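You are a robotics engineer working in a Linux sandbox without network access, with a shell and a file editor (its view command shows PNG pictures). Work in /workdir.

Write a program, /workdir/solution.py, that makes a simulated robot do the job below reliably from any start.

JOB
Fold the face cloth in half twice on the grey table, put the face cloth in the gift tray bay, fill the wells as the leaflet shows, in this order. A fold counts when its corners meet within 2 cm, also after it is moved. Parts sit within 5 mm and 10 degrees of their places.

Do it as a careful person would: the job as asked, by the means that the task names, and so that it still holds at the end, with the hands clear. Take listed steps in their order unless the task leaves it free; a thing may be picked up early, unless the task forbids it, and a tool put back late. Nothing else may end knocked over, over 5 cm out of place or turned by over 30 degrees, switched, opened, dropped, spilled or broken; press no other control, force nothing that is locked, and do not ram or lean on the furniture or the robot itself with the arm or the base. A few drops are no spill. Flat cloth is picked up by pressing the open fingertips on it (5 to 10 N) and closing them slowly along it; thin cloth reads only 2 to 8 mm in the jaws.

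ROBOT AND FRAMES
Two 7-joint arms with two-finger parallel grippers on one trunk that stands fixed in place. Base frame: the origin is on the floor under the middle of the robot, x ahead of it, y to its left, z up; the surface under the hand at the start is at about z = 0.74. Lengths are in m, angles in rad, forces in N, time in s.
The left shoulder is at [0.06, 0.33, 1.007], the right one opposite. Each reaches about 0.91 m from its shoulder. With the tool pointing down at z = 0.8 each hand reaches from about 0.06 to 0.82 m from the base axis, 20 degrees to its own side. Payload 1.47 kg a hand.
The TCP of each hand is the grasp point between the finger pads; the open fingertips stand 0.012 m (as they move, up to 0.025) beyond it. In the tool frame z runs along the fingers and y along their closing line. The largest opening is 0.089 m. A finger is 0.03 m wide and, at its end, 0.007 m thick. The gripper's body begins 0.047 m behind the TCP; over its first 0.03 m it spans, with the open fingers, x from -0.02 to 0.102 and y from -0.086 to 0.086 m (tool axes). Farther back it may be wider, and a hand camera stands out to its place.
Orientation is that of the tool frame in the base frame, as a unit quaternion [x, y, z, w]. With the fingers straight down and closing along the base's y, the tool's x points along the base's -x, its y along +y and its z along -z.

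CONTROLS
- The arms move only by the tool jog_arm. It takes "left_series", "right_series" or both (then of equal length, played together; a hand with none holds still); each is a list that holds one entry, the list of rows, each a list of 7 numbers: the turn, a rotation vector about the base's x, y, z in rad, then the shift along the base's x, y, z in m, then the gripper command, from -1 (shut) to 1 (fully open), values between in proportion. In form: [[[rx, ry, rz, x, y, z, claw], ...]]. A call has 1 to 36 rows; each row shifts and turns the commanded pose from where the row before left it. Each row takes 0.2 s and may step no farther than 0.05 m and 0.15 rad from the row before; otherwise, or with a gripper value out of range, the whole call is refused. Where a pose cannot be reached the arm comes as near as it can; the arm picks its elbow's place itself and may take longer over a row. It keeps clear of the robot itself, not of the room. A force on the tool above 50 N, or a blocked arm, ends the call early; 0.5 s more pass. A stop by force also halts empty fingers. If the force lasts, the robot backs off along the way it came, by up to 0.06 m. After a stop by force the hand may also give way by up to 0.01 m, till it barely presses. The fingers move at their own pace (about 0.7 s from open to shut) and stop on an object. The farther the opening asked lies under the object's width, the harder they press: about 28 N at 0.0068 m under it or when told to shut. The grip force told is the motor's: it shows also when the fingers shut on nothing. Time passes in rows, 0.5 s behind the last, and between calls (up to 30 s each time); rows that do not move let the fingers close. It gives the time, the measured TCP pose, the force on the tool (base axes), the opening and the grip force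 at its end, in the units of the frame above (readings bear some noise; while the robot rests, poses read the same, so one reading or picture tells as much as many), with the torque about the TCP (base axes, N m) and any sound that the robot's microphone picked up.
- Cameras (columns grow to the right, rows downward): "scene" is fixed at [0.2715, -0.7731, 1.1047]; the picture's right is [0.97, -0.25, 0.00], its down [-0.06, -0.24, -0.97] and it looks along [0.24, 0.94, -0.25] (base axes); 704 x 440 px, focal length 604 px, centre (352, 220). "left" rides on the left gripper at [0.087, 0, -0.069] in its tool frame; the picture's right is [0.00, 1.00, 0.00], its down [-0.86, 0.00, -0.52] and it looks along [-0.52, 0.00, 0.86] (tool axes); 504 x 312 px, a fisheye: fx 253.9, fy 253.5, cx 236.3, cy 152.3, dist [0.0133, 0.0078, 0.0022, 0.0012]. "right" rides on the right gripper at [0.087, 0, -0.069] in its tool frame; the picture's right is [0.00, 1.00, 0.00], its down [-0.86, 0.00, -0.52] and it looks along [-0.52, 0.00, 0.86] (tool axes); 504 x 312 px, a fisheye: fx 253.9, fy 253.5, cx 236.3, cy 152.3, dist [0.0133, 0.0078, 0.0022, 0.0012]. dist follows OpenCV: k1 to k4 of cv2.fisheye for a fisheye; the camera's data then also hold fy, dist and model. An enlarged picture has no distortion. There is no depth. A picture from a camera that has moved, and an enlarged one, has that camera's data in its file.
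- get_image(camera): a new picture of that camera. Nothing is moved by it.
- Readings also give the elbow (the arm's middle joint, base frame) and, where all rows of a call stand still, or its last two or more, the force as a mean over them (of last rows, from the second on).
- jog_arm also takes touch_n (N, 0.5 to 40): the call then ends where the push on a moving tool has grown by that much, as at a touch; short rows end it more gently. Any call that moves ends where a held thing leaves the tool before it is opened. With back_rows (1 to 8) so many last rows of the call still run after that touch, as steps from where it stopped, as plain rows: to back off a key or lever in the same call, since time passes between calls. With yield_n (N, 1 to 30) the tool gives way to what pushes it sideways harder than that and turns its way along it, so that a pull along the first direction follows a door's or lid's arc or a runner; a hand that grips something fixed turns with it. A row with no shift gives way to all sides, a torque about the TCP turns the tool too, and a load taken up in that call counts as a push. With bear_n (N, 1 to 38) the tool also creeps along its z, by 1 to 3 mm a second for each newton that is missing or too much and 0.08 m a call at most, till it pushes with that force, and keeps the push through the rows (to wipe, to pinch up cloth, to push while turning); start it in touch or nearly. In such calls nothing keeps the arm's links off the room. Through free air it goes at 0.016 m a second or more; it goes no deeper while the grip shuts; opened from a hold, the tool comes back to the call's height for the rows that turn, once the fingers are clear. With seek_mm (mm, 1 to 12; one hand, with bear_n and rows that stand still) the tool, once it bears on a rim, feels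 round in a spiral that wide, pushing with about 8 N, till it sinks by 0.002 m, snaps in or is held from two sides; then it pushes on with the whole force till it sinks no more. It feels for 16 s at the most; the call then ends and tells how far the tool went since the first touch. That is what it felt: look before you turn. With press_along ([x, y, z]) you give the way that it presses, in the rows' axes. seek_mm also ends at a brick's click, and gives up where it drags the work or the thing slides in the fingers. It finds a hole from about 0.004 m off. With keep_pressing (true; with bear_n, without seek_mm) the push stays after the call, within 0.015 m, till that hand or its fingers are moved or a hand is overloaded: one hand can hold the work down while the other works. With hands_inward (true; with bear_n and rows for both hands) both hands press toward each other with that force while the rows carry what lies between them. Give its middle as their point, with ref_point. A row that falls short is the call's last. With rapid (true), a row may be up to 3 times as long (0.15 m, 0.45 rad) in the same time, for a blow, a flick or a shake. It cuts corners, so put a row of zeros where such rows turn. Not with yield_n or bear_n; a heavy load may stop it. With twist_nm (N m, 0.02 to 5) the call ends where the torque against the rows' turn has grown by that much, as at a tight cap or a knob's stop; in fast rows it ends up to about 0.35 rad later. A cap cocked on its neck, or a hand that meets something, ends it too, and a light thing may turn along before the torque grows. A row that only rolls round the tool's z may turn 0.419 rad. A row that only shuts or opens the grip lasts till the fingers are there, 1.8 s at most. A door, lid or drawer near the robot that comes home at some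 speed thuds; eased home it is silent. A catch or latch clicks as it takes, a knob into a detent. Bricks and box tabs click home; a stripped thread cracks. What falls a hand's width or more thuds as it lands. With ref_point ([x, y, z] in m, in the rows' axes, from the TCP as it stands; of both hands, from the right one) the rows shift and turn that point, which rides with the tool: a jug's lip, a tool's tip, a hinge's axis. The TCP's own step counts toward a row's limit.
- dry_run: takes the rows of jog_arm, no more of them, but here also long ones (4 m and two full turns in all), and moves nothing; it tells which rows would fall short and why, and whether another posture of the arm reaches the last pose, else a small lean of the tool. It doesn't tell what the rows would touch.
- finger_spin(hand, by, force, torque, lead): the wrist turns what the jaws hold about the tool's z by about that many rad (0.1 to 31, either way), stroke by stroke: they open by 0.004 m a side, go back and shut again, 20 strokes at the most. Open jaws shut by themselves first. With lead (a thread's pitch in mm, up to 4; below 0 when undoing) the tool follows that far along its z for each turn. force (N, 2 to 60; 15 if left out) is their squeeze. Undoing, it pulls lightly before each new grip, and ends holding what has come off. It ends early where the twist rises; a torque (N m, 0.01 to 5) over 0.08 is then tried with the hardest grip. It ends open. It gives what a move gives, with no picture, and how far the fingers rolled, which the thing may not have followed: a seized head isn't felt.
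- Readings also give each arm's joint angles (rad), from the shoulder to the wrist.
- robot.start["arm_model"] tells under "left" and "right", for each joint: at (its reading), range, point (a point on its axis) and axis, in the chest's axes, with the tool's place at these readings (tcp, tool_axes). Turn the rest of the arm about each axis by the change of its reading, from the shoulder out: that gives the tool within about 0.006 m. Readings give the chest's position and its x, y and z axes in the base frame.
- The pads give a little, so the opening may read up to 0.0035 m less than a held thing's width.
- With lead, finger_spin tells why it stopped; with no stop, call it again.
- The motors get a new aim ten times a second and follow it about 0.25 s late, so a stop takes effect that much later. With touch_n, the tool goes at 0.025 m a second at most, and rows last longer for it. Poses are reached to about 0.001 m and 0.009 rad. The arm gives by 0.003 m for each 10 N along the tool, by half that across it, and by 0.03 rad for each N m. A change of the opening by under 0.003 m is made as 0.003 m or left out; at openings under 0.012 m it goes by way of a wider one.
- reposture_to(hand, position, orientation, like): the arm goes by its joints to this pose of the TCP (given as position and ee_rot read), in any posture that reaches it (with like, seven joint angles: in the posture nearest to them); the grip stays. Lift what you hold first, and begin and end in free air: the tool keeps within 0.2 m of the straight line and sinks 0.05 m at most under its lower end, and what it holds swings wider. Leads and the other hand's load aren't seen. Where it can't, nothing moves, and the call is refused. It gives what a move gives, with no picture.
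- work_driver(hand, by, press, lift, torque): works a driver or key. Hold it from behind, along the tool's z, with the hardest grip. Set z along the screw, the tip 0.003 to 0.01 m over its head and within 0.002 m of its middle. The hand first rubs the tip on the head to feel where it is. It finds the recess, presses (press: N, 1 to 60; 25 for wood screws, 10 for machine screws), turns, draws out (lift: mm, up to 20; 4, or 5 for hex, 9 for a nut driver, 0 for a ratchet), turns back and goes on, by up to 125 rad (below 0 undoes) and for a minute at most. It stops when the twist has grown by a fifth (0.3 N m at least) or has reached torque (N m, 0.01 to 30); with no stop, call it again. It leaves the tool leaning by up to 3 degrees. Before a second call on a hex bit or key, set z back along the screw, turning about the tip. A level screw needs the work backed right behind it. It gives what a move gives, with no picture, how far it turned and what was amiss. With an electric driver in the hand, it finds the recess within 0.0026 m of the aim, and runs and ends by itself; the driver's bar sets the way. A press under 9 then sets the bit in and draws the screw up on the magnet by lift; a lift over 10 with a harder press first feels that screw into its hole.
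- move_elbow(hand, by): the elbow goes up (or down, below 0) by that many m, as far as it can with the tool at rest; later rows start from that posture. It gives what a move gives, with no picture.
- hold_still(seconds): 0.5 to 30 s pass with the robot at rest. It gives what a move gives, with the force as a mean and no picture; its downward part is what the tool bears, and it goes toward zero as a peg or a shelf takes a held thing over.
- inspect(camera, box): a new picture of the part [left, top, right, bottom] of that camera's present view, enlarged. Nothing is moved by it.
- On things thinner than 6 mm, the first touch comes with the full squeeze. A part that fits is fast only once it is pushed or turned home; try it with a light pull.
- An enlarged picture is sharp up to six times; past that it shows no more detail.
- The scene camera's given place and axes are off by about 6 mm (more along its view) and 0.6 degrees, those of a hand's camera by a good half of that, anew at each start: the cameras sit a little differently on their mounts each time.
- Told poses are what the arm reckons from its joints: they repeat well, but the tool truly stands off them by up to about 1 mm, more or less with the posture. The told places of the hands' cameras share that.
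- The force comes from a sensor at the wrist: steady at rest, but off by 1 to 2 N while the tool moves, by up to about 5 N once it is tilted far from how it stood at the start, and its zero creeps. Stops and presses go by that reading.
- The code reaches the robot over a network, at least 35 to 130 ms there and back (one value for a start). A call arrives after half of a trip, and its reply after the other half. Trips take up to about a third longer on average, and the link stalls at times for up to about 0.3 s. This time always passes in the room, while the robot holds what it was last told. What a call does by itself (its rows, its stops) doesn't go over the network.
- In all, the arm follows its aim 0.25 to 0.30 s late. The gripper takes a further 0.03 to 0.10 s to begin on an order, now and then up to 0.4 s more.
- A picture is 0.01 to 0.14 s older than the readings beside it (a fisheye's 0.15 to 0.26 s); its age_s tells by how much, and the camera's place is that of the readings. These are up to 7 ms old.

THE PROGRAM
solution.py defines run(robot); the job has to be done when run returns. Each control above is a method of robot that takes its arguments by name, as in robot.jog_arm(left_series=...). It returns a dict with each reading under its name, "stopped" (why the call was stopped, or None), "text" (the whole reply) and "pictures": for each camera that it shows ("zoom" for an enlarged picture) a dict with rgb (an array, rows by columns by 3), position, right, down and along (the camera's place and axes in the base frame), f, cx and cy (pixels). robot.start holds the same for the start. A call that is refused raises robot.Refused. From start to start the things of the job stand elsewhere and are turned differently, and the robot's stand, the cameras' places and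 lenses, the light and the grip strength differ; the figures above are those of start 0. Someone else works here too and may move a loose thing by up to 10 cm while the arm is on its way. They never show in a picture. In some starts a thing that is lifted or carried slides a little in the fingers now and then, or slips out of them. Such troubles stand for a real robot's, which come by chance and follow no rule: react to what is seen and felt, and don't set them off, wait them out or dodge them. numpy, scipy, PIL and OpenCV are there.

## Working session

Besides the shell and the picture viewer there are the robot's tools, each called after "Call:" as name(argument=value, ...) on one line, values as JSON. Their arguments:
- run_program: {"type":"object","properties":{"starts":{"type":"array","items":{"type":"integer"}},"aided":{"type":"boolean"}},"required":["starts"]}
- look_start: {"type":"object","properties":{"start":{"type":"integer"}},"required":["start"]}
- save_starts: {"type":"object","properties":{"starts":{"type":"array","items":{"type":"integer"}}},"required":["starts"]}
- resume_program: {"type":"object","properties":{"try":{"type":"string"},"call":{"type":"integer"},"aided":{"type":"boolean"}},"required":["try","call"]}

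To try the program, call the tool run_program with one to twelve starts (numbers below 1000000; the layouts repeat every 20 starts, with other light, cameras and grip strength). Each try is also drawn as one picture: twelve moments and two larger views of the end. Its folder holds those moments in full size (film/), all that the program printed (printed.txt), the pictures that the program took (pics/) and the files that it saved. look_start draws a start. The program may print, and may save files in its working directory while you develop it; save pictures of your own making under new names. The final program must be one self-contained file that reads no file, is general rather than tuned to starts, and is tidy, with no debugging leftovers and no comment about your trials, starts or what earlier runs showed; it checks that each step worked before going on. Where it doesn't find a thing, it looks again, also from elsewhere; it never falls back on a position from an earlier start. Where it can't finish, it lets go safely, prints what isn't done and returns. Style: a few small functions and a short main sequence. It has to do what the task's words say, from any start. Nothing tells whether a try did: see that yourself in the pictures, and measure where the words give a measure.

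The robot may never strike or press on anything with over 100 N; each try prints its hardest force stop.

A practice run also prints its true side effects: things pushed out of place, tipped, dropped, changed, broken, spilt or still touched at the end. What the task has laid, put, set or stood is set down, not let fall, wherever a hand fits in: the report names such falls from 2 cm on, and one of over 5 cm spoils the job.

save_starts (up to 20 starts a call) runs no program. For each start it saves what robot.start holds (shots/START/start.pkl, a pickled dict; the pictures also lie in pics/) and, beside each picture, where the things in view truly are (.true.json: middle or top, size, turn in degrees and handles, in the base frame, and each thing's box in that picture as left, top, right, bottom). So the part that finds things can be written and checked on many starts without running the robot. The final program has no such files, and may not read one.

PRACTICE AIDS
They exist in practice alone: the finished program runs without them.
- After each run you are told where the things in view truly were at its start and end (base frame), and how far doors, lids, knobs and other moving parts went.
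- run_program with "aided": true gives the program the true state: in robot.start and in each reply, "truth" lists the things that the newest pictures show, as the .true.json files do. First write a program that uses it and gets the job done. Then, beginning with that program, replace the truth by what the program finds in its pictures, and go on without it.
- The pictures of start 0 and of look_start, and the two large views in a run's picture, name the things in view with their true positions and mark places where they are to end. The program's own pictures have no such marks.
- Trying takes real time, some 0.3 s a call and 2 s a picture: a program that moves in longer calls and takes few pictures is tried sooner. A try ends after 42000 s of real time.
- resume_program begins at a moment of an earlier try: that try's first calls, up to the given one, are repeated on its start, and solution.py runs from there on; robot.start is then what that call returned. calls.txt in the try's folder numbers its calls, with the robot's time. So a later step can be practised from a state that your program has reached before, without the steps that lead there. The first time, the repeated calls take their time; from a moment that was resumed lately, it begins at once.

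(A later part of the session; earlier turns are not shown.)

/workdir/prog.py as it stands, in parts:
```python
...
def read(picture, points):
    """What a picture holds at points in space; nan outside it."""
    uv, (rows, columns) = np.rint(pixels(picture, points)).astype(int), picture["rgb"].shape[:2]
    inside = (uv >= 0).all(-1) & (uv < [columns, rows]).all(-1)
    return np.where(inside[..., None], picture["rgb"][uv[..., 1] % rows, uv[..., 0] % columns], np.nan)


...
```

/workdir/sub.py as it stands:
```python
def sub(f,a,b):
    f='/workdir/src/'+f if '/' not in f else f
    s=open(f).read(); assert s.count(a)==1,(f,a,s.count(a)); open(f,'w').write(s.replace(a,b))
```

```bash
cd /workdir && cat src/f_cloth.py
```

```text
# ---------------------------------------------------------------- seeing the cloth

SIDE = 0.275
Corner = namedtuple("Corner", "at inward index doubt")
Cloth = namedtuple("Cloth", "outline middle along length width folds ragged")


def cloth_outline(picture, near, within, z=TABLE + 0.004):
    """The outline of the largest yellow patch: anticlockwise, a point for each mm. None if there is no large one."""
    xy = grid(near, within)
    red, green, blue = np.moveaxis(np.nan_to_num(colours(picture, xy, z)), 2, 0)
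    yellow = (red - blue > 0.28 * (red + 10)) & (green - blue > 0.62 * (red - blue)) & (green - blue < 1.5 * (red - blue))
    mask = cv2.morphologyEx(yellow.astype(np.uint8), cv2.MORPH_CLOSE, np.ones((3, 3)))
    contour = max(cv2.findContours(mask, cv2.RETR_EXTERNAL, cv2.CHAIN_APPROX_NONE)[0], key=cv2.contourArea, default=None)
    if contour is None or cv2.contourArea(contour) < 3000:
        return None
    line = gaussian_filter1d(xy[contour[:, 0, 1], contour[:, 0, 0]], 1.5, axis=0, mode="wrap")
    line = line[::int(np.sign(cross(line, np.roll(line, -1, 0)).sum()))]
    length = np.cumsum(dist(line, np.roll(line, 1, 0)))
    return np.transpose([np.interp(np.arange(0, length[-1], MM), length, c, period=length[-1]) for c in line.T])


def straight(points):
    """Middle, direction and roughness of a run of points."""
    middle = points.mean(0)
    _, spread, axes = np.linalg.svd(points - middle, full_matrices=False)
    return middle, axes[0] * np.sign(axes[0] @ (points[-1] - points[0])), spread[1] / np.sqrt(len(points))


def find_corners(outline):
    """The corners of an outline. The cloth's own are sharp and square with straight sides: they leave little doubt."""
    def opening(u, v):
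        return np.degrees(np.arctan2(cross(u, v), (u * v).sum(-1))) % 360

    angles = opening(np.roll(outline, -18, 0) - outline, np.roll(outline, 18, 0) - outline)
    corners = []
    for index in np.flatnonzero((angles < 135) & (-angles == maximum_filter1d(-angles, 31, mode="wrap"))):
        (p, u, rough_u), (q, v, rough_v) = (straight(outline[(index + way * np.arange(6, 45)) % len(outline)]) for way in (1, -1))
        if 25 < opening(u, v) < 150:
            tip = p + u * cross(q - p, v) / cross(u, v)
            blunt = dist(outline, tip).min()
            doubt = abs(opening(u, v) - 90) / 15 + blunt / 0.004 + max(rough_u, rough_v) / MM
            corners.append(Corner(tip if blunt < 0.006 else outline[index], heading(u + v), index, doubt))
    return corners


def corner_near(outline, xy, within):
    corners = [c for c in find_corners(outline) if dist(c.at, xy) < within] if outline is not None else []
    return min(corners, key=lambda c: c.doubt, default=None)


def askew(right, left):
    """By how much each of two corners is turned from lying square to the line between them."""
    angle = heading(left.at - right.at)
    return {"right": wrap(right.inward - angle - 45), "left": wrap(left.inward - angle - 135)}


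def corner_pair(outline):
    """Two of the cloth's own corners with their whole edge lying open, the cloth to the left of it; or None."""
    corners = [c for c in find_corners(outline) if c.doubt < 2.6]
    pairs = []
    for a, b in permutations(corners, 2):
        length, angle = (b.index - a.index) % len(outline) * MM, heading(b.at - a.at)
        if 0.7 * SIDE < length < 1.15 * SIDE and dist(a.at, b.at) > 0.6 * SIDE and max(map(abs, askew(a, b).values())) < 55:
            pairs.append((a.doubt + b.doubt + abs(wrap(angle - 80)) / 45 + abs(length - SIDE) / 0.04, a, b))
    return min(pairs, key=lambda pair: pair[0])[1:] if pairs else None


def inner_edge(picture, outline):
    """How far inside its outline the cloth shows the dark edge of a layer."""
    xy = grid(outline.mean(0), 0.18)
    light = np.nan_to_num(colours(picture, xy, TABLE + 0.015))[..., :2].mean(2)
    dark = light < 0.94 * cv2.morphologyEx(light, cv2.MORPH_CLOSE, np.ones((9, 9))) - 1
    inside = cv2.fillPoly(np.zeros(dark.shape, np.uint8), [np.rint((outline - xy[0, 0]) / MM).astype(np.int32)[:, ::-1]], 1)
    return np.sort(cv2.distanceTransform(inside, cv2.DIST_L2, 3) * dark, axis=None)[-25] * MM


def as_cloth(picture, outline, along):
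    """The rectangle that the cloth fits, its length about `along` if it is square, and how often it is folded."""
    steps = np.roll(outline, -10, 0) - outline
    angle = np.degrees(np.angle(np.sum((steps[:, 0] + 1j * steps[:, 1]) ** 4))) / 4
    angle += 90 * np.round(wrap(along - angle) / 90)
    axes = toward(np.array([angle, angle + 90]))
    low, high = np.percentile(outline @ axes.T, [6, 94], axis=0)
    length, width = high - low
    if width > 1.5 * length:
        return as_cloth(picture, outline, (angle + 90) % 180)
    filled = cross(outline, np.roll(outline, -1, 0)).sum() / 2 / np.prod(np.ptp(outline @ axes.T, axis=0))
    fits = [filled > 0.85 and abs(length - SIDE / folds) < 0.022 and abs(width - SIDE / 2) < 0.018 for folds in (1, 2)]
    return Cloth(outline, (low + high) / 2 @ axes, angle, length, width, int(np.dot(fits, (1, 2))), inner_edge(picture, outline) > 0.028)


def look_at_cloth(scene, near, along):
    """The cloth as seen from straight above. It is looked for round `near`, then further afield."""
    scene.arms.asked["left"] = OPEN
    for spot in (near, (0.5, 0.4), (0.55, 0.1), (0.65, 0.3), (0.5, -0.1)):
        for _ in range(3):
            picture = scene.arms.look("left", at_height(spot, TABLE), outward("left", spot) / 2, 0.42, 0.28, 25, 5)
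            outline = cloth_outline(picture, spot, 0.27, TABLE + 0.01)
            if outline is None:
                break
            if abs(outline - spot).max() < 0.23:
                scene.note_cloth(outline)
                return as_cloth(picture, outline, along)
            spot = (outline.min(0) + outline.max(0)) / 2
    raise Trouble("the face cloth was not found")


# ---------------------------------------------------------------- folding the cloth

CORNER_INSET, CORNER_GAP, HELD_SIDE = 0.02, 0.04, 0.238
CORNER_LEAN = {"left": 0, "right": 30}
# Where a held corner is let go, from the one below it: how far back, how much more per degree that it lay askew, how far inward.
CORNER_GOAL = {"left": (0.024, 0.00025, 0.010), "right": (0.0275, -0.0006, 0.023)}
END_GRIP, END_GAP = -0.1135, 0.044  # from the strip's middle
END_GOAL = (0.055, 0.001)  # where the held end is let go: how far short of the one below it, and how far toward the far side
BRINK = 0.036  # how far from the table's edge the folded cloth's middle lies when its open side juts out


def pinch(arms, hand, xy, turn, gap, force=7, top=0.012):
    """Presses the open fingertips on the cloth and closes them along it. Tells whether cloth is in the jaws."""
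    arms.move({hand: [fingers_at(xy, top + 0.03, turn, gap), fingers_at(xy, top, turn, gap), Via()]})
    arms.move({hand: [fingers_at(xy, -0.01, turn, gap)]}, touch_n=5)
    arms.move({hand: [Via(), Via(opening=0.0), Via()]}, bear_n=force, press_along=[0, 0, -1])
    return has_cloth(arms, hand)


def has_cloth(arms, hand):
    return arms.width(hand) > 0.0012


def release(arms, hands, gap):
    arms.move({hand: [Via(opening=gap), Via(), Via(arms.pose(hand)[0] + 0.09 * UP)] for hand in hands})


def release_toward(arms, angle, sweep=0.0):
    """Opens the left pinch toward an angle, where the cloth ends. The rear finger stays: it would drag the cloth back."""
    stages = ((0, 0, 0.014), (0.007, 0, None), (0.014, 0, 0.029), (0.021, 0, 0.044), (0.021, 0, 0.056), (0.021, 0.005, None),
              (0.021 + sweep, 0.012, None), (0.021 + sweep, 0.08, None))
    tcp, _ = arms.pose("left")
    arms.move({"left": [Via(tcp + at_height(shift * toward(angle), rise), None, gap) for shift, rise, gap in stages]}, step=0.025)


def drag(scene, outline, about, shift, twist):
    """Slides the cloth by its leading part, so that the point `about` moves by `shift` and the rest trails flat."""
    arms, contour = scene.arms, outline.astype(np.float32)
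    spots = grid(outline.mean(0), 0.15)[::5, ::5].reshape(-1, 2)
    depth = np.array([cv2.pointPolygonTest(contour, tuple(spot), True) for spot in spots])
    start = spots[((spots - about) @ unit(shift) - 3 * np.maximum(0.035 - depth, 0)).argmax()]
    end = about + shift + dist(start, about) * toward(heading(start - about) + twist)
    end[0] = max(end[0], scene.edge + 0.04)
    facing = heading(end - start) % 180 - 90
    turn = reaching("left", start, 0, facing)
    arms.travel(left=fingers_at(start, 0.12, turn, 0.05))
    if pinch(arms, "left", start, turn, 0.05, top=0.04):
        arms.move({"left": [fingers_at(start + 0.1 * (end - start), 0.03, turn),
                            fingers_at(end, 0.025, reaching("left", end, 0, facing + twist))]}, step=0.035)
    release(arms, ["left"], 0.05)
    return outline.mean(0) + end - start


def shake_out(scene, outline, start):
    """Hangs the cloth from its likeliest corner and trails it over the table, which brings other corners to light."""
    arms, middle = scene.arms, outline.mean(0)
    tip = outline[dist(outline, middle).argmax()]
    corners = [c for c in find_corners(outline) if c.at[0] > scene.edge + 0.01 and off_tray(scene.tray, c.at) > 0.03]
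    corner = min(corners + [Corner(tip, heading(middle - tip), 0, 9)], key=lambda c: c.doubt)
    xy = corner.at + CORNER_INSET * toward(corner.inward)
    turn = reaching("left", xy, 0, corner.inward % 180 - 90)
    arms.travel(left=fingers_at(xy, 0.12, turn, CORNER_GAP))
    if pinch(arms, "left", xy, turn, CORNER_GAP, top=0.03):
        stations = (((-0.03, 0), 0.36), ((-0.02, 0.1), 0.27), ((0.01, 0.22), 0.13), ((0.04, 0.33), 0.015))
        way = [fingers_at(xy, 0.05, turn), fingers_at((xy + middle) / 2, 0.25, turn)]
        arms.move({"left": way + [fingers_at(start + shift, height, tool(-15)) for shift, height in stations]}, step=0.04)
    release(arms, ["left"], CORNER_GAP)
    return start + [0, 0.15]


def corner_turn(hand, xy, height, angle=90, lean=0):
    """How a hand stands at its end of an edge that runs at `angle`: it closes along its corner's diagonal."""
    return reaching(hand, xy, height, angle - (135 if hand == "left" else 45), max(lean, CORNER_LEAN[hand]))


def corner_hold(hand, xy, height, angle=90, lean=0, opening=None):
    return fingers_at(xy, height, corner_turn(hand, xy, height, angle, lean), opening)


def can_take(scene, right, left, askew=30):
    angle = heading(left.at - right.at)
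    return (abs(wrap(angle - 85)) < askew and off_tray(scene.tray, right.at) > 0.04 and
            all(corner.at[0] > scene.edge + 0.02 and
                facing_and_lean(corner_turn(hand, corner.at + CORNER_INSET * toward(corner.inward), 0, angle))[1] < 50
                for hand, corner in (("right", right), ("left", left))))


def spreading_pair(scene, outline, start):
    """Two places by which to spread the cloth out: the ends of a long straight stretch of its far side, corners if may be."""
    steps = np.roll(outline, -10, 0) - np.roll(outline, 10, 0)
    places = find_corners(outline) + [Corner(outline[i], heading(steps[i]) + 90, i, 4) for i in range(0, len(outline), 15)]

    def merit(pair):
        a, b = pair
        stretch = np.roll(outline, -a.index, 0)[:(b.index - a.index) % len(outline) + 1]
        bulge = abs(cross(stretch - a.at, unit(b.at - a.at))).max()
        return dist(a.at, b.at) - 4 * bulge - 0.015 * (min(a.doubt, 4) + min(b.doubt, 4)) + 0.3 * (a.at[0] + b.at[0])

    pairs = [(a, b) for a, b in permutations(places, 2) if dist(a.at, b.at) > 0.15 and start[1] - 0.045 < a.at[1] < b.at[1]]
    return next((pair for pair in sorted(pairs, key=merit, reverse=True) if can_take(scene, *pair, 55)), None)


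def take_corners(arms, right, left):
    """Pinches up a corner with each hand, after a close look at it. Tells whether both are held."""
    corners, angle = {"right": right, "left": left}, heading(left.at - right.at)
    arms.travel(**{hand: corner_hold(hand, c.at, 0.14, angle, opening=CORNER_GAP) for hand, c in corners.items()})
    arms.move({hand: [corner_hold(hand, c.at + CORNER_INSET * toward(c.inward), 0.055, angle, opening=CORNER_GAP), Via()]
               for hand, c in corners.items()})
    for hand, corner in corners.items():
        picture = arms.picture(hand, at_height(corner.at, TABLE), 0.08)
        corner = corner_near(cloth_outline(picture, corner.at, 0.1), corner.at, 0.02) or corner
        xy = corner.at + CORNER_INSET * toward(corner.inward)
        if not pinch(arms, hand, xy, corner_turn(hand, xy, 0, angle), CORNER_GAP):
            return False
    return True


def abreast(start, span, *stations, lean=0):
    """The ways of both hands, `span` apart, through stations given as (distance ahead of `start`, height)."""
    return {hand: [corner_hold(hand, start + [x, span * (hand == "left")], height, lean=lean) for x, height in stations]
            for hand in SHOULDER}


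def both_hold(arms):
    return all(has_cloth(arms, hand) for hand in SHOULDER)


def hang(arms, start, span):
    """Lifts the cloth with the hands `span` apart, then pulls it taut. Gives their distance."""
    rise = abreast(start, span, (0, 0.15), (0.03, 0.29))
    if arms.move({hand: [Via(arms.pose(hand)[0] + 0.03 * UP)] + way for hand, way in rise.items()}, step=0.04) or not both_hold(arms):
        return span
    before = arms.pose("left")[0]
    arms.move({"left": [Via(before + [0, 0.33 - span, 0])]}, touch_n=2)
    return span + arms.pose("left")[0][1] - before[1] - 0.005


def run_up(start):
    """How far ahead of `start` the hanging cloth is set down: trailing it from there unrolls its lower edge."""
    return np.clip(0.84 - dist(start, SHOULDER["right"][:2]), 0, 0.11)


def lay_flat(arms, start, span):
    """Trails the hanging cloth over the table toward the robot and lets go: its far side comes to lie open."""
    far = run_up(start)
    arms.move(abreast(start, span, (far + 0.03, 0.32), (far + 0.02, 0.24), (far - 0.06, 0.18), (-0.105, 0.14 - far), (-0.11, 0.02)), step=0.03)
    release(arms, SHOULDER, CORNER_GAP)


def first_fold(arms, start, span, skews):
    """Lays the hanging cloth's lower half on the table and the held corners on its corners. Tells whether those showed."""
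    far = run_up(start)
    arms.move(abreast(start, span, (far + 0.03, 0.3), (far + 0.04, 0.25), (-0.04, 0.21), (-0.11, 0.15), (-0.185, 0.085)), step=0.03)
    arms.move(abreast(start, span, (-0.14, 0.095), (-0.11, 0.09), (-0.11, 0.09), lean=15), step=0.03)
    lower = {}
    for hand in SHOULDER:
        xy = start + [0.015, span + 0.014 if hand == "left" else -0.014]
        corner = corner_near(cloth_outline(arms.picture(hand, at_height(xy, TABLE), 0.1), xy, 0.1), xy, 0.05)
        if corner is None or corner.at[0] < start[0] - 0.018 or not both_hold(arms):
            return False
        lower[hand] = corner.at
    if abs(dist(*lower.values()) - SIDE) > 0.025:
        return False
    angle = heading(lower["left"] - lower["right"])
    ahead, inward = toward(angle - 90), {"right": toward(angle), "left": -toward(angle)}
    goal = {hand: lower[hand] - (back + max(rate * skews[hand], 0)) * ahead + inset * inward[hand]
            for hand, (back, rate, inset) in CORNER_GOAL.items()}
    excess = max(dist(*goal.values()) - span - 0.006, 0)
    arms.move({hand: [corner_hold(hand, goal[hand] + excess / 2 * inward[hand] - back * ahead, height, angle)
                      for back, height in ((0.025, 0.06), (0.005, 0.03), (0, 0.012))] for hand in goal}, step=0.025)
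    release(arms, SHOULDER, 0.018)
    return True


def open_and_fold(scene, cloth, start, tries):
    """One step toward the first fold: drags the cloth within reach, shakes or spreads it out, or folds it. Gives its new place."""
    arms, corners = scene.arms, corner_pair(cloth.outline)
    ready = corners and can_take(scene, *corners)
    twist = corners and wrap(80 - heading(corners[1].at - corners[0].at))
    goal, right_end = start + [-0.01, -0.015], cloth.outline[cloth.outline[:, 1].argmin()]
    if corners and not ready and abs(twist) < 45 and tries % 3 < 2:
        return drag(scene, cloth.outline, corners[0].at, goal - corners[0].at, twist)
    pair = corners if ready else spreading_pair(scene, cloth.outline, start)
    if pair is None and right_end[1] > goal[1] + 0.04 and tries % 3 < 2:
        return drag(scene, cloth.outline, right_end, goal - right_end, 0)
    if pair is None or (not ready and tries % 6 == 5):
        return shake_out(scene, cloth.outline, start)
    if take_corners(arms, *pair):
        span = hang(arms, start, min(0.75 * SIDE, dist(pair[0].at, pair[1].at) - 0.01))
        if not (ready and abs(span - HELD_SIDE) < 0.018 and both_hold(arms) and first_fold(arms, start, span, askew(*pair))):
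            lay_flat(arms, start, span)
    else:
        release(arms, SHOULDER, CORNER_GAP)
    arms.travel(right=REST["right"])
    return start + [-0.02, 0.12]


def left_end(arms, strip):
    """How far from the strip's first middle its left end lies now, next to the far corner. A pinch draws it in."""
    axes, expected = toward(np.array([strip.along - 90, strip.along])), strip.length / 2 - 0.017
    corner = strip.middle + [0.04, expected - 0.01] @ axes
    outline = cloth_outline(arms.picture("left", at_height(corner, TABLE), 0.075), corner, 0.06, TABLE + 0.011)
    across, along = axes @ (outline - strip.middle).T if outline is not None else np.zeros((2, 0))
    end = along[(abs(across - 0.042) < 0.017) & (abs(along - expected) < 0.025)]
    return np.median(end) if len(end) > 20 else expected


def turn_over(arms, strip, turn):
    """Carries the pinched right end of the strip over its middle, sights the left end, and lets go on top of that."""
    def arc(end, shares):
        way = (end - END_GRIP) * toward(strip.along) + END_GOAL[1] * toward(strip.along - 90)
        return {"left": [fingers_at(strip.middle + END_GRIP * toward(strip.along) + way * (2 * s + 1 - np.cos(np.pi * s)) / 4,
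                                    0.008 + 0.08 * np.sin(np.pi * s) + 0.02 * s, turn) for s in shares]}

    arms.move(arc(0.071, np.arange(1, 9) / 10), step=0.035)
    shallow = np.clip(0.0105 - arms.width("left"), 0, 0.003)
    arms.move(arc(left_end(arms, strip) - END_GOAL[0] - shallow, (0.9, 1)), step=0.035)
    release_toward(arms, strip.along, 0.035)


def second_fold(arms, strip):
    """Pinches both layers in the middle of the strip's right end, and turns that over onto the left end."""
    start, turn = strip.middle + END_GRIP * toward(strip.along), reaching("left", strip.middle, 0.08, strip.along - 90)
    arms.travel(left=fingers_at(start, 0.1, turn, END_GAP))
    for force in (7, 9, 10):
        if pinch(arms, "left", start, turn, END_GAP + (force - 7) * 2 * MM, force) and arms.width("left") > 0.0076:
            return turn_over(arms, strip, turn)
        release_toward(arms, strip.along + 180)


def smooth(arms, square):
    """Brushes over the folded cloth toward its open side, which turns over an end that lies folded back."""
    ahead, turn = toward(square.along), reaching("left", square.middle, 0, square.along - 90)
    stations = ((-0.035, 0.1), (-0.035, 0.045), (-0.015, 0.029), (0.07, 0.027), (0.08, 0.09))
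    way = [fingers_at(square.middle + shift * ahead, height, turn, 0.014) for shift, height in stations]
    arms.travel(left=way[0])
    arms.move({"left": way[1:]}, step=0.025)


def slide(arms, square, goal, facing, twist):
    """Slides the folded cloth under the open fingertips till its middle is at `goal`, and turns it by `twist`."""
    turn, there = reaching("left", square.middle, 0, facing), reaching("left", goal, 0, facing + twist)
    arms.travel(left=fingers_at(square.middle, 0.12, turn, OPEN))
    arms.move({"left": [fingers_at(square.middle, 0.04, turn, OPEN), Via()]})
    arms.move({"left": [fingers_at(square.middle, -0.005, turn, OPEN)]}, touch_n=3)
    height = arms.pose("left")[0][2] - fingers_at(square.middle, 0, turn, OPEN).tcp[2]
    arms.move({"left": [fingers_at(goal, height, there, OPEN), Via()]}, step=0.025, swing=0.12, bear_n=3, press_along=[0, 0, -1])
    arms.move({"left": [Via(arms.pose("left")[0] + 0.07 * UP)]})


def lower_finger_at(xy, height, turn, opening=0.0):
    """The Via that puts the tip of a rolled hand's lower finger over xy, at a height above the table."""
    gap = max(opening, 0.01)
    return Via(at_height(xy, TABLE + height) + turn @ [0, gap / 2, -tip_length(gap)], turn, opening)


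def take_open_side(scene, square):
    """Clamps all layers where the cloth's open side juts out over the table's edge. Tells whether they are held."""
    arms, turn = scene.arms, tool(90, 0, 60)
    xy = np.array([scene.edge - 0.006, (square.middle + toward(square.along) * square.length / 2)[1]])
    arms.travel(left=fingers_at(xy - [0.02, 0], 0.14, tool(90), 0.075))
    way = [lower_finger_at(xy - [back, 0], height, turn, 0.075) for back, height in ((0.05, 0.04), (0.05, -0.03), (0, -0.03), (0, -0.006))]
    if not arms.move({"left": way}, step=0.03) and arms.arrived("left", way[-1]):
        arms.move({"left": [lower_finger_at(xy, -0.003, turn, gap) for gap in (0.06, 0.045, 0.03, 0.015, 0, 0, 0)]})
        if arms.width("left") > 0.009:
            return True
    arms.move({"left": [way[-1], *way[1::-1], fingers_at(xy, 0.14, tool(90), 0.075)]}, step=0.03)
    return False


def lay_in_bay(scene):
    """Lifts the clamped cloth off the table and lays it in the bay, its fold first."""
    arms, here = scene.arms, scene.arms.pose("left")[0][:2]

    def over_bay(along, height, roll):
        xy = on_tray(scene.tray, np.add(BAY_MIDDLE, (0, along)))
        return within_reach("left", lower_finger_at(xy, height, tool(scene.tray[2], 0, roll)), at_height(xy, TABLE + height))

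    way = [lower_finger_at(here + [ahead, 0], height, tool(90, 0, roll))
           for ahead, height, roll in ((0.025, 0.04, 50), (0.055, 0.095, 35), (0.1, 0.15, 20))]
    way += [over_bay(*station) for station in ((0.22, 0.15, 20), (-0.055, 0.145, 25), (-0.055, 0.145, 25))]
    if not arms.move({"left": way}, step=0.03) and has_cloth(arms, "left"):
        stations = ((-0.055, 0.115, 28), (-0.03, 0.095, 37), (0.005, 0.065, 46), (0.031, 0.04, 50), (0.036, 0.028, 50))
        arms.move({"left": [over_bay(*station) for station in stations] + [Via()]}, step=0.025)
    tcp, turn = arms.pose("left")
    free = tcp + 0.013 * turn[:, 1]
    arms.move({"left": [Via(free, None, 0.036), Via(), Via(free - 0.05 * turn[:, 2]), Via(free - 0.06 * turn[:, 2] + 0.06 * UP)]}, step=0.02)


def make_room(scene, start):
    """Accounts for all parts, drawing the cloth aside if one may be under it, and clears them off the folding place."""
    cloth = look_at_cloth(scene, start + [0.06, 0.04], 90)
    if scene.missing():
        scene.arms.travel(left=REST["left"])
        scene.note_parts(scene.overview() + scene.all_round(scene.tray[:2] + [-0.18, 0.28]))
    if scene.missing():
        scene.arms.travel(right=REST["right"])
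        scene.lost = cloth.middle
        cloth = look_at_cloth(scene, drag(scene, cloth.outline, cloth.middle, np.array([-0.14, 0.1]), 20), 90)
    scene.arms.travel(left=REST["left"])
    if scene.missing():
        attempt(scene.arms, tidy_up, scene)
    for _ in range(4):
        if not attempt(scene.arms, clear_away, scene, lambda xy, shape: start[1] - (0.06 if shape is SOAP else 0.12) - xy[..., 1]):
            attempt(scene.arms, tidy_up, scene)
    scene.arms.travel(right=REST["right"]._replace(opening=OPEN))
    return cloth.middle


def cloth_into_bay(scene):
    """Looks at the cloth and takes the step that is due, till it lies folded twice in the middle of the bay."""
    arms = scene.arms
    start = np.array([scene.edge + 0.145, scene.tray[1] + 0.355])
    near, along, smoothed, tries = make_room(scene, start), 90, False, 0
    for _ in range(24):
        cloth = look_at_cloth(scene, near, along)
        near, along, bay = cloth.middle, cloth.along, on_tray(scene.tray, BAY_MIDDLE)
        brink = np.array([scene.edge + BRINK, min(0.58, start[1] + 0.39)])
        if cloth.folds == 2 and cloth.ragged and not smoothed:
            smooth(arms, cloth)
        elif cloth.folds == 0 or cloth.ragged:
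            near, along, tries = open_and_fold(scene, cloth, start, tries), 90, tries + 1
        elif cloth.folds == 1:
            second_fold(arms, cloth)
        elif dist(near, bay) < 0.014:
            arms.travel(left=REST["left"])
            return True
        elif dist(near, bay) < 0.06:
            slide(arms, cloth, bay, (along + 45) % 90 - 45, (scene.tray[2] - along + 45) % 90 - 45)
        elif abs(near[0] - brink[0]) > 0.005 or abs(near[1] - brink[1]) > 0.03 or abs(wrap(along - 180)) > 8:
            slide(arms, cloth, brink, along % 360 - 180, 180 - along % 360)
            near, along = brink, 180
        else:
            scene.note_tray()
            arms.travel(right=REST["right"])
            if take_open_side(scene, cloth):
                lay_in_bay(scene)
                near, along = on_tray(scene.tray, BAY_MIDDLE), scene.tray[2] + 90
        smoothed = cloth.ragged
    raise Trouble("the face cloth would not fold")
```

```bash
cd /workdir && python - <<'E'
from sub import sub
sub('f_cloth.py','END_GOAL = (0.055, 0.001)','END_GOAL = (0.0535, 0.0015)')
E
sh build.sh && cp prog.py solution.py && cp prog.py final_043.py && python -c "import ast;ast.parse(open('solution.py').read())" && cat judge.py && cat src/z_main.py
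```

```text
import numpy as np
W=[(.06,-.122),(0,-.122),(-.06,-.122),(.06,-.177),(0,-.177),(-.06,-.177)]; V=[(.034,-.2262),(.074,-.2262)]; B=[(-.076,-.2262),(-.04,-.2262),(-.004,-.2262)]
def judge(s,bay,mid,corners,parts):
    c=np.array(corners).reshape(4,2); p=np.array(parts).reshape(11,2)-bay
    sp=np.linalg.norm(c[:,None]-c[None],axis=2).max()
    e=[np.linalg.norm(p[i]-np.array(W[i])*1000) for i in range(6)]+[np.linalg.norm(p[6:8]-np.array(v)*1000,axis=1).min() for v in V]+[np.linalg.norm(p[8:]-np.array(v)*1000,axis=1).min() for v in B]
    print(s,'corners %.1f mm'%sp,'cloth off bay middle %.0f'%np.linalg.norm(np.subtract(mid,bay)),'worst part %.1f mm'%max(e),'OK' if sp<20 and max(e)<5 else 'FAIL')


# ---------------------------------------------------------------- the job

PATIENCE = 2400  # s; after that no more is spent on mishaps


def let_go_safely(arms):
    """Lowers what the hands hold till it rests, opens them and lifts them clear."""
    for hand in SHOULDER:
        if arms.asked[hand] == 0:
            arms.move({hand: [Via(at_height(arms.pose(hand)[0][:2], TABLE + 0.035))]}, touch_n=3)
            release(arms, [hand], max(0.04, arms.width(hand) + 0.01))
    for hand in SHOULDER:
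        tcp, _ = arms.pose(hand)
        arms.move({hand: [Via(at_height(tcp[:2], max(tcp[2], TABLE + 0.2)))]})
    for hand, rest in REST.items():
        arms.move({hand: [arms.halfway(hand, rest), rest]})
        if not arms.arrived(hand, rest):
            with suppress(Trouble):
                arms.reposture(hand, rest)


def attempt(arms, step, *arguments):
    """Runs a step. If it runs into trouble of any kind, says so, lets go safely and gives None."""
    try:
        return step(*arguments)
    except Exception as trouble:
        print(f"{step.__name__}: {trouble}")
        let_go_safely(arms)
        return None


def fill_wells(scene):
    """Fills the wells in the leaflet's order, tidying up after each mishap, and checks them all at the end."""
    failures = dict.fromkeys(WELLS, 0)
    for _ in range(3):
        for well in WELLS:
            while well not in scene.filled and failures[well] < 5 and not attempt(scene.arms, fill, scene, well):
                failures[well] += 1
                if scene.arms.now["time"] < PATIENCE:
                    attempt(scene.arms, tidy_up, scene)
        attempt(scene.arms, scene.note_wells)
        if len(scene.filled) == len(WELLS):
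            return


def run(robot):
    arms = Arms(robot)
    scene = attempt(arms, Scene, arms) or attempt(arms, Scene, arms)
    if scene is None:
        return print("Not done: nothing was begun, as the table could not be surveyed.")
    if not any(attempt(arms, cloth_into_bay, scene) for _ in range(2)):
        print("Not done: the face cloth does not lie folded in the bay.")
    fill_wells(scene)
    for well in WELLS:
        if well not in scene.filled:
            print(f"Not done: a well lacks its part ({well.kind}).")
    let_go_safely(arms)
```

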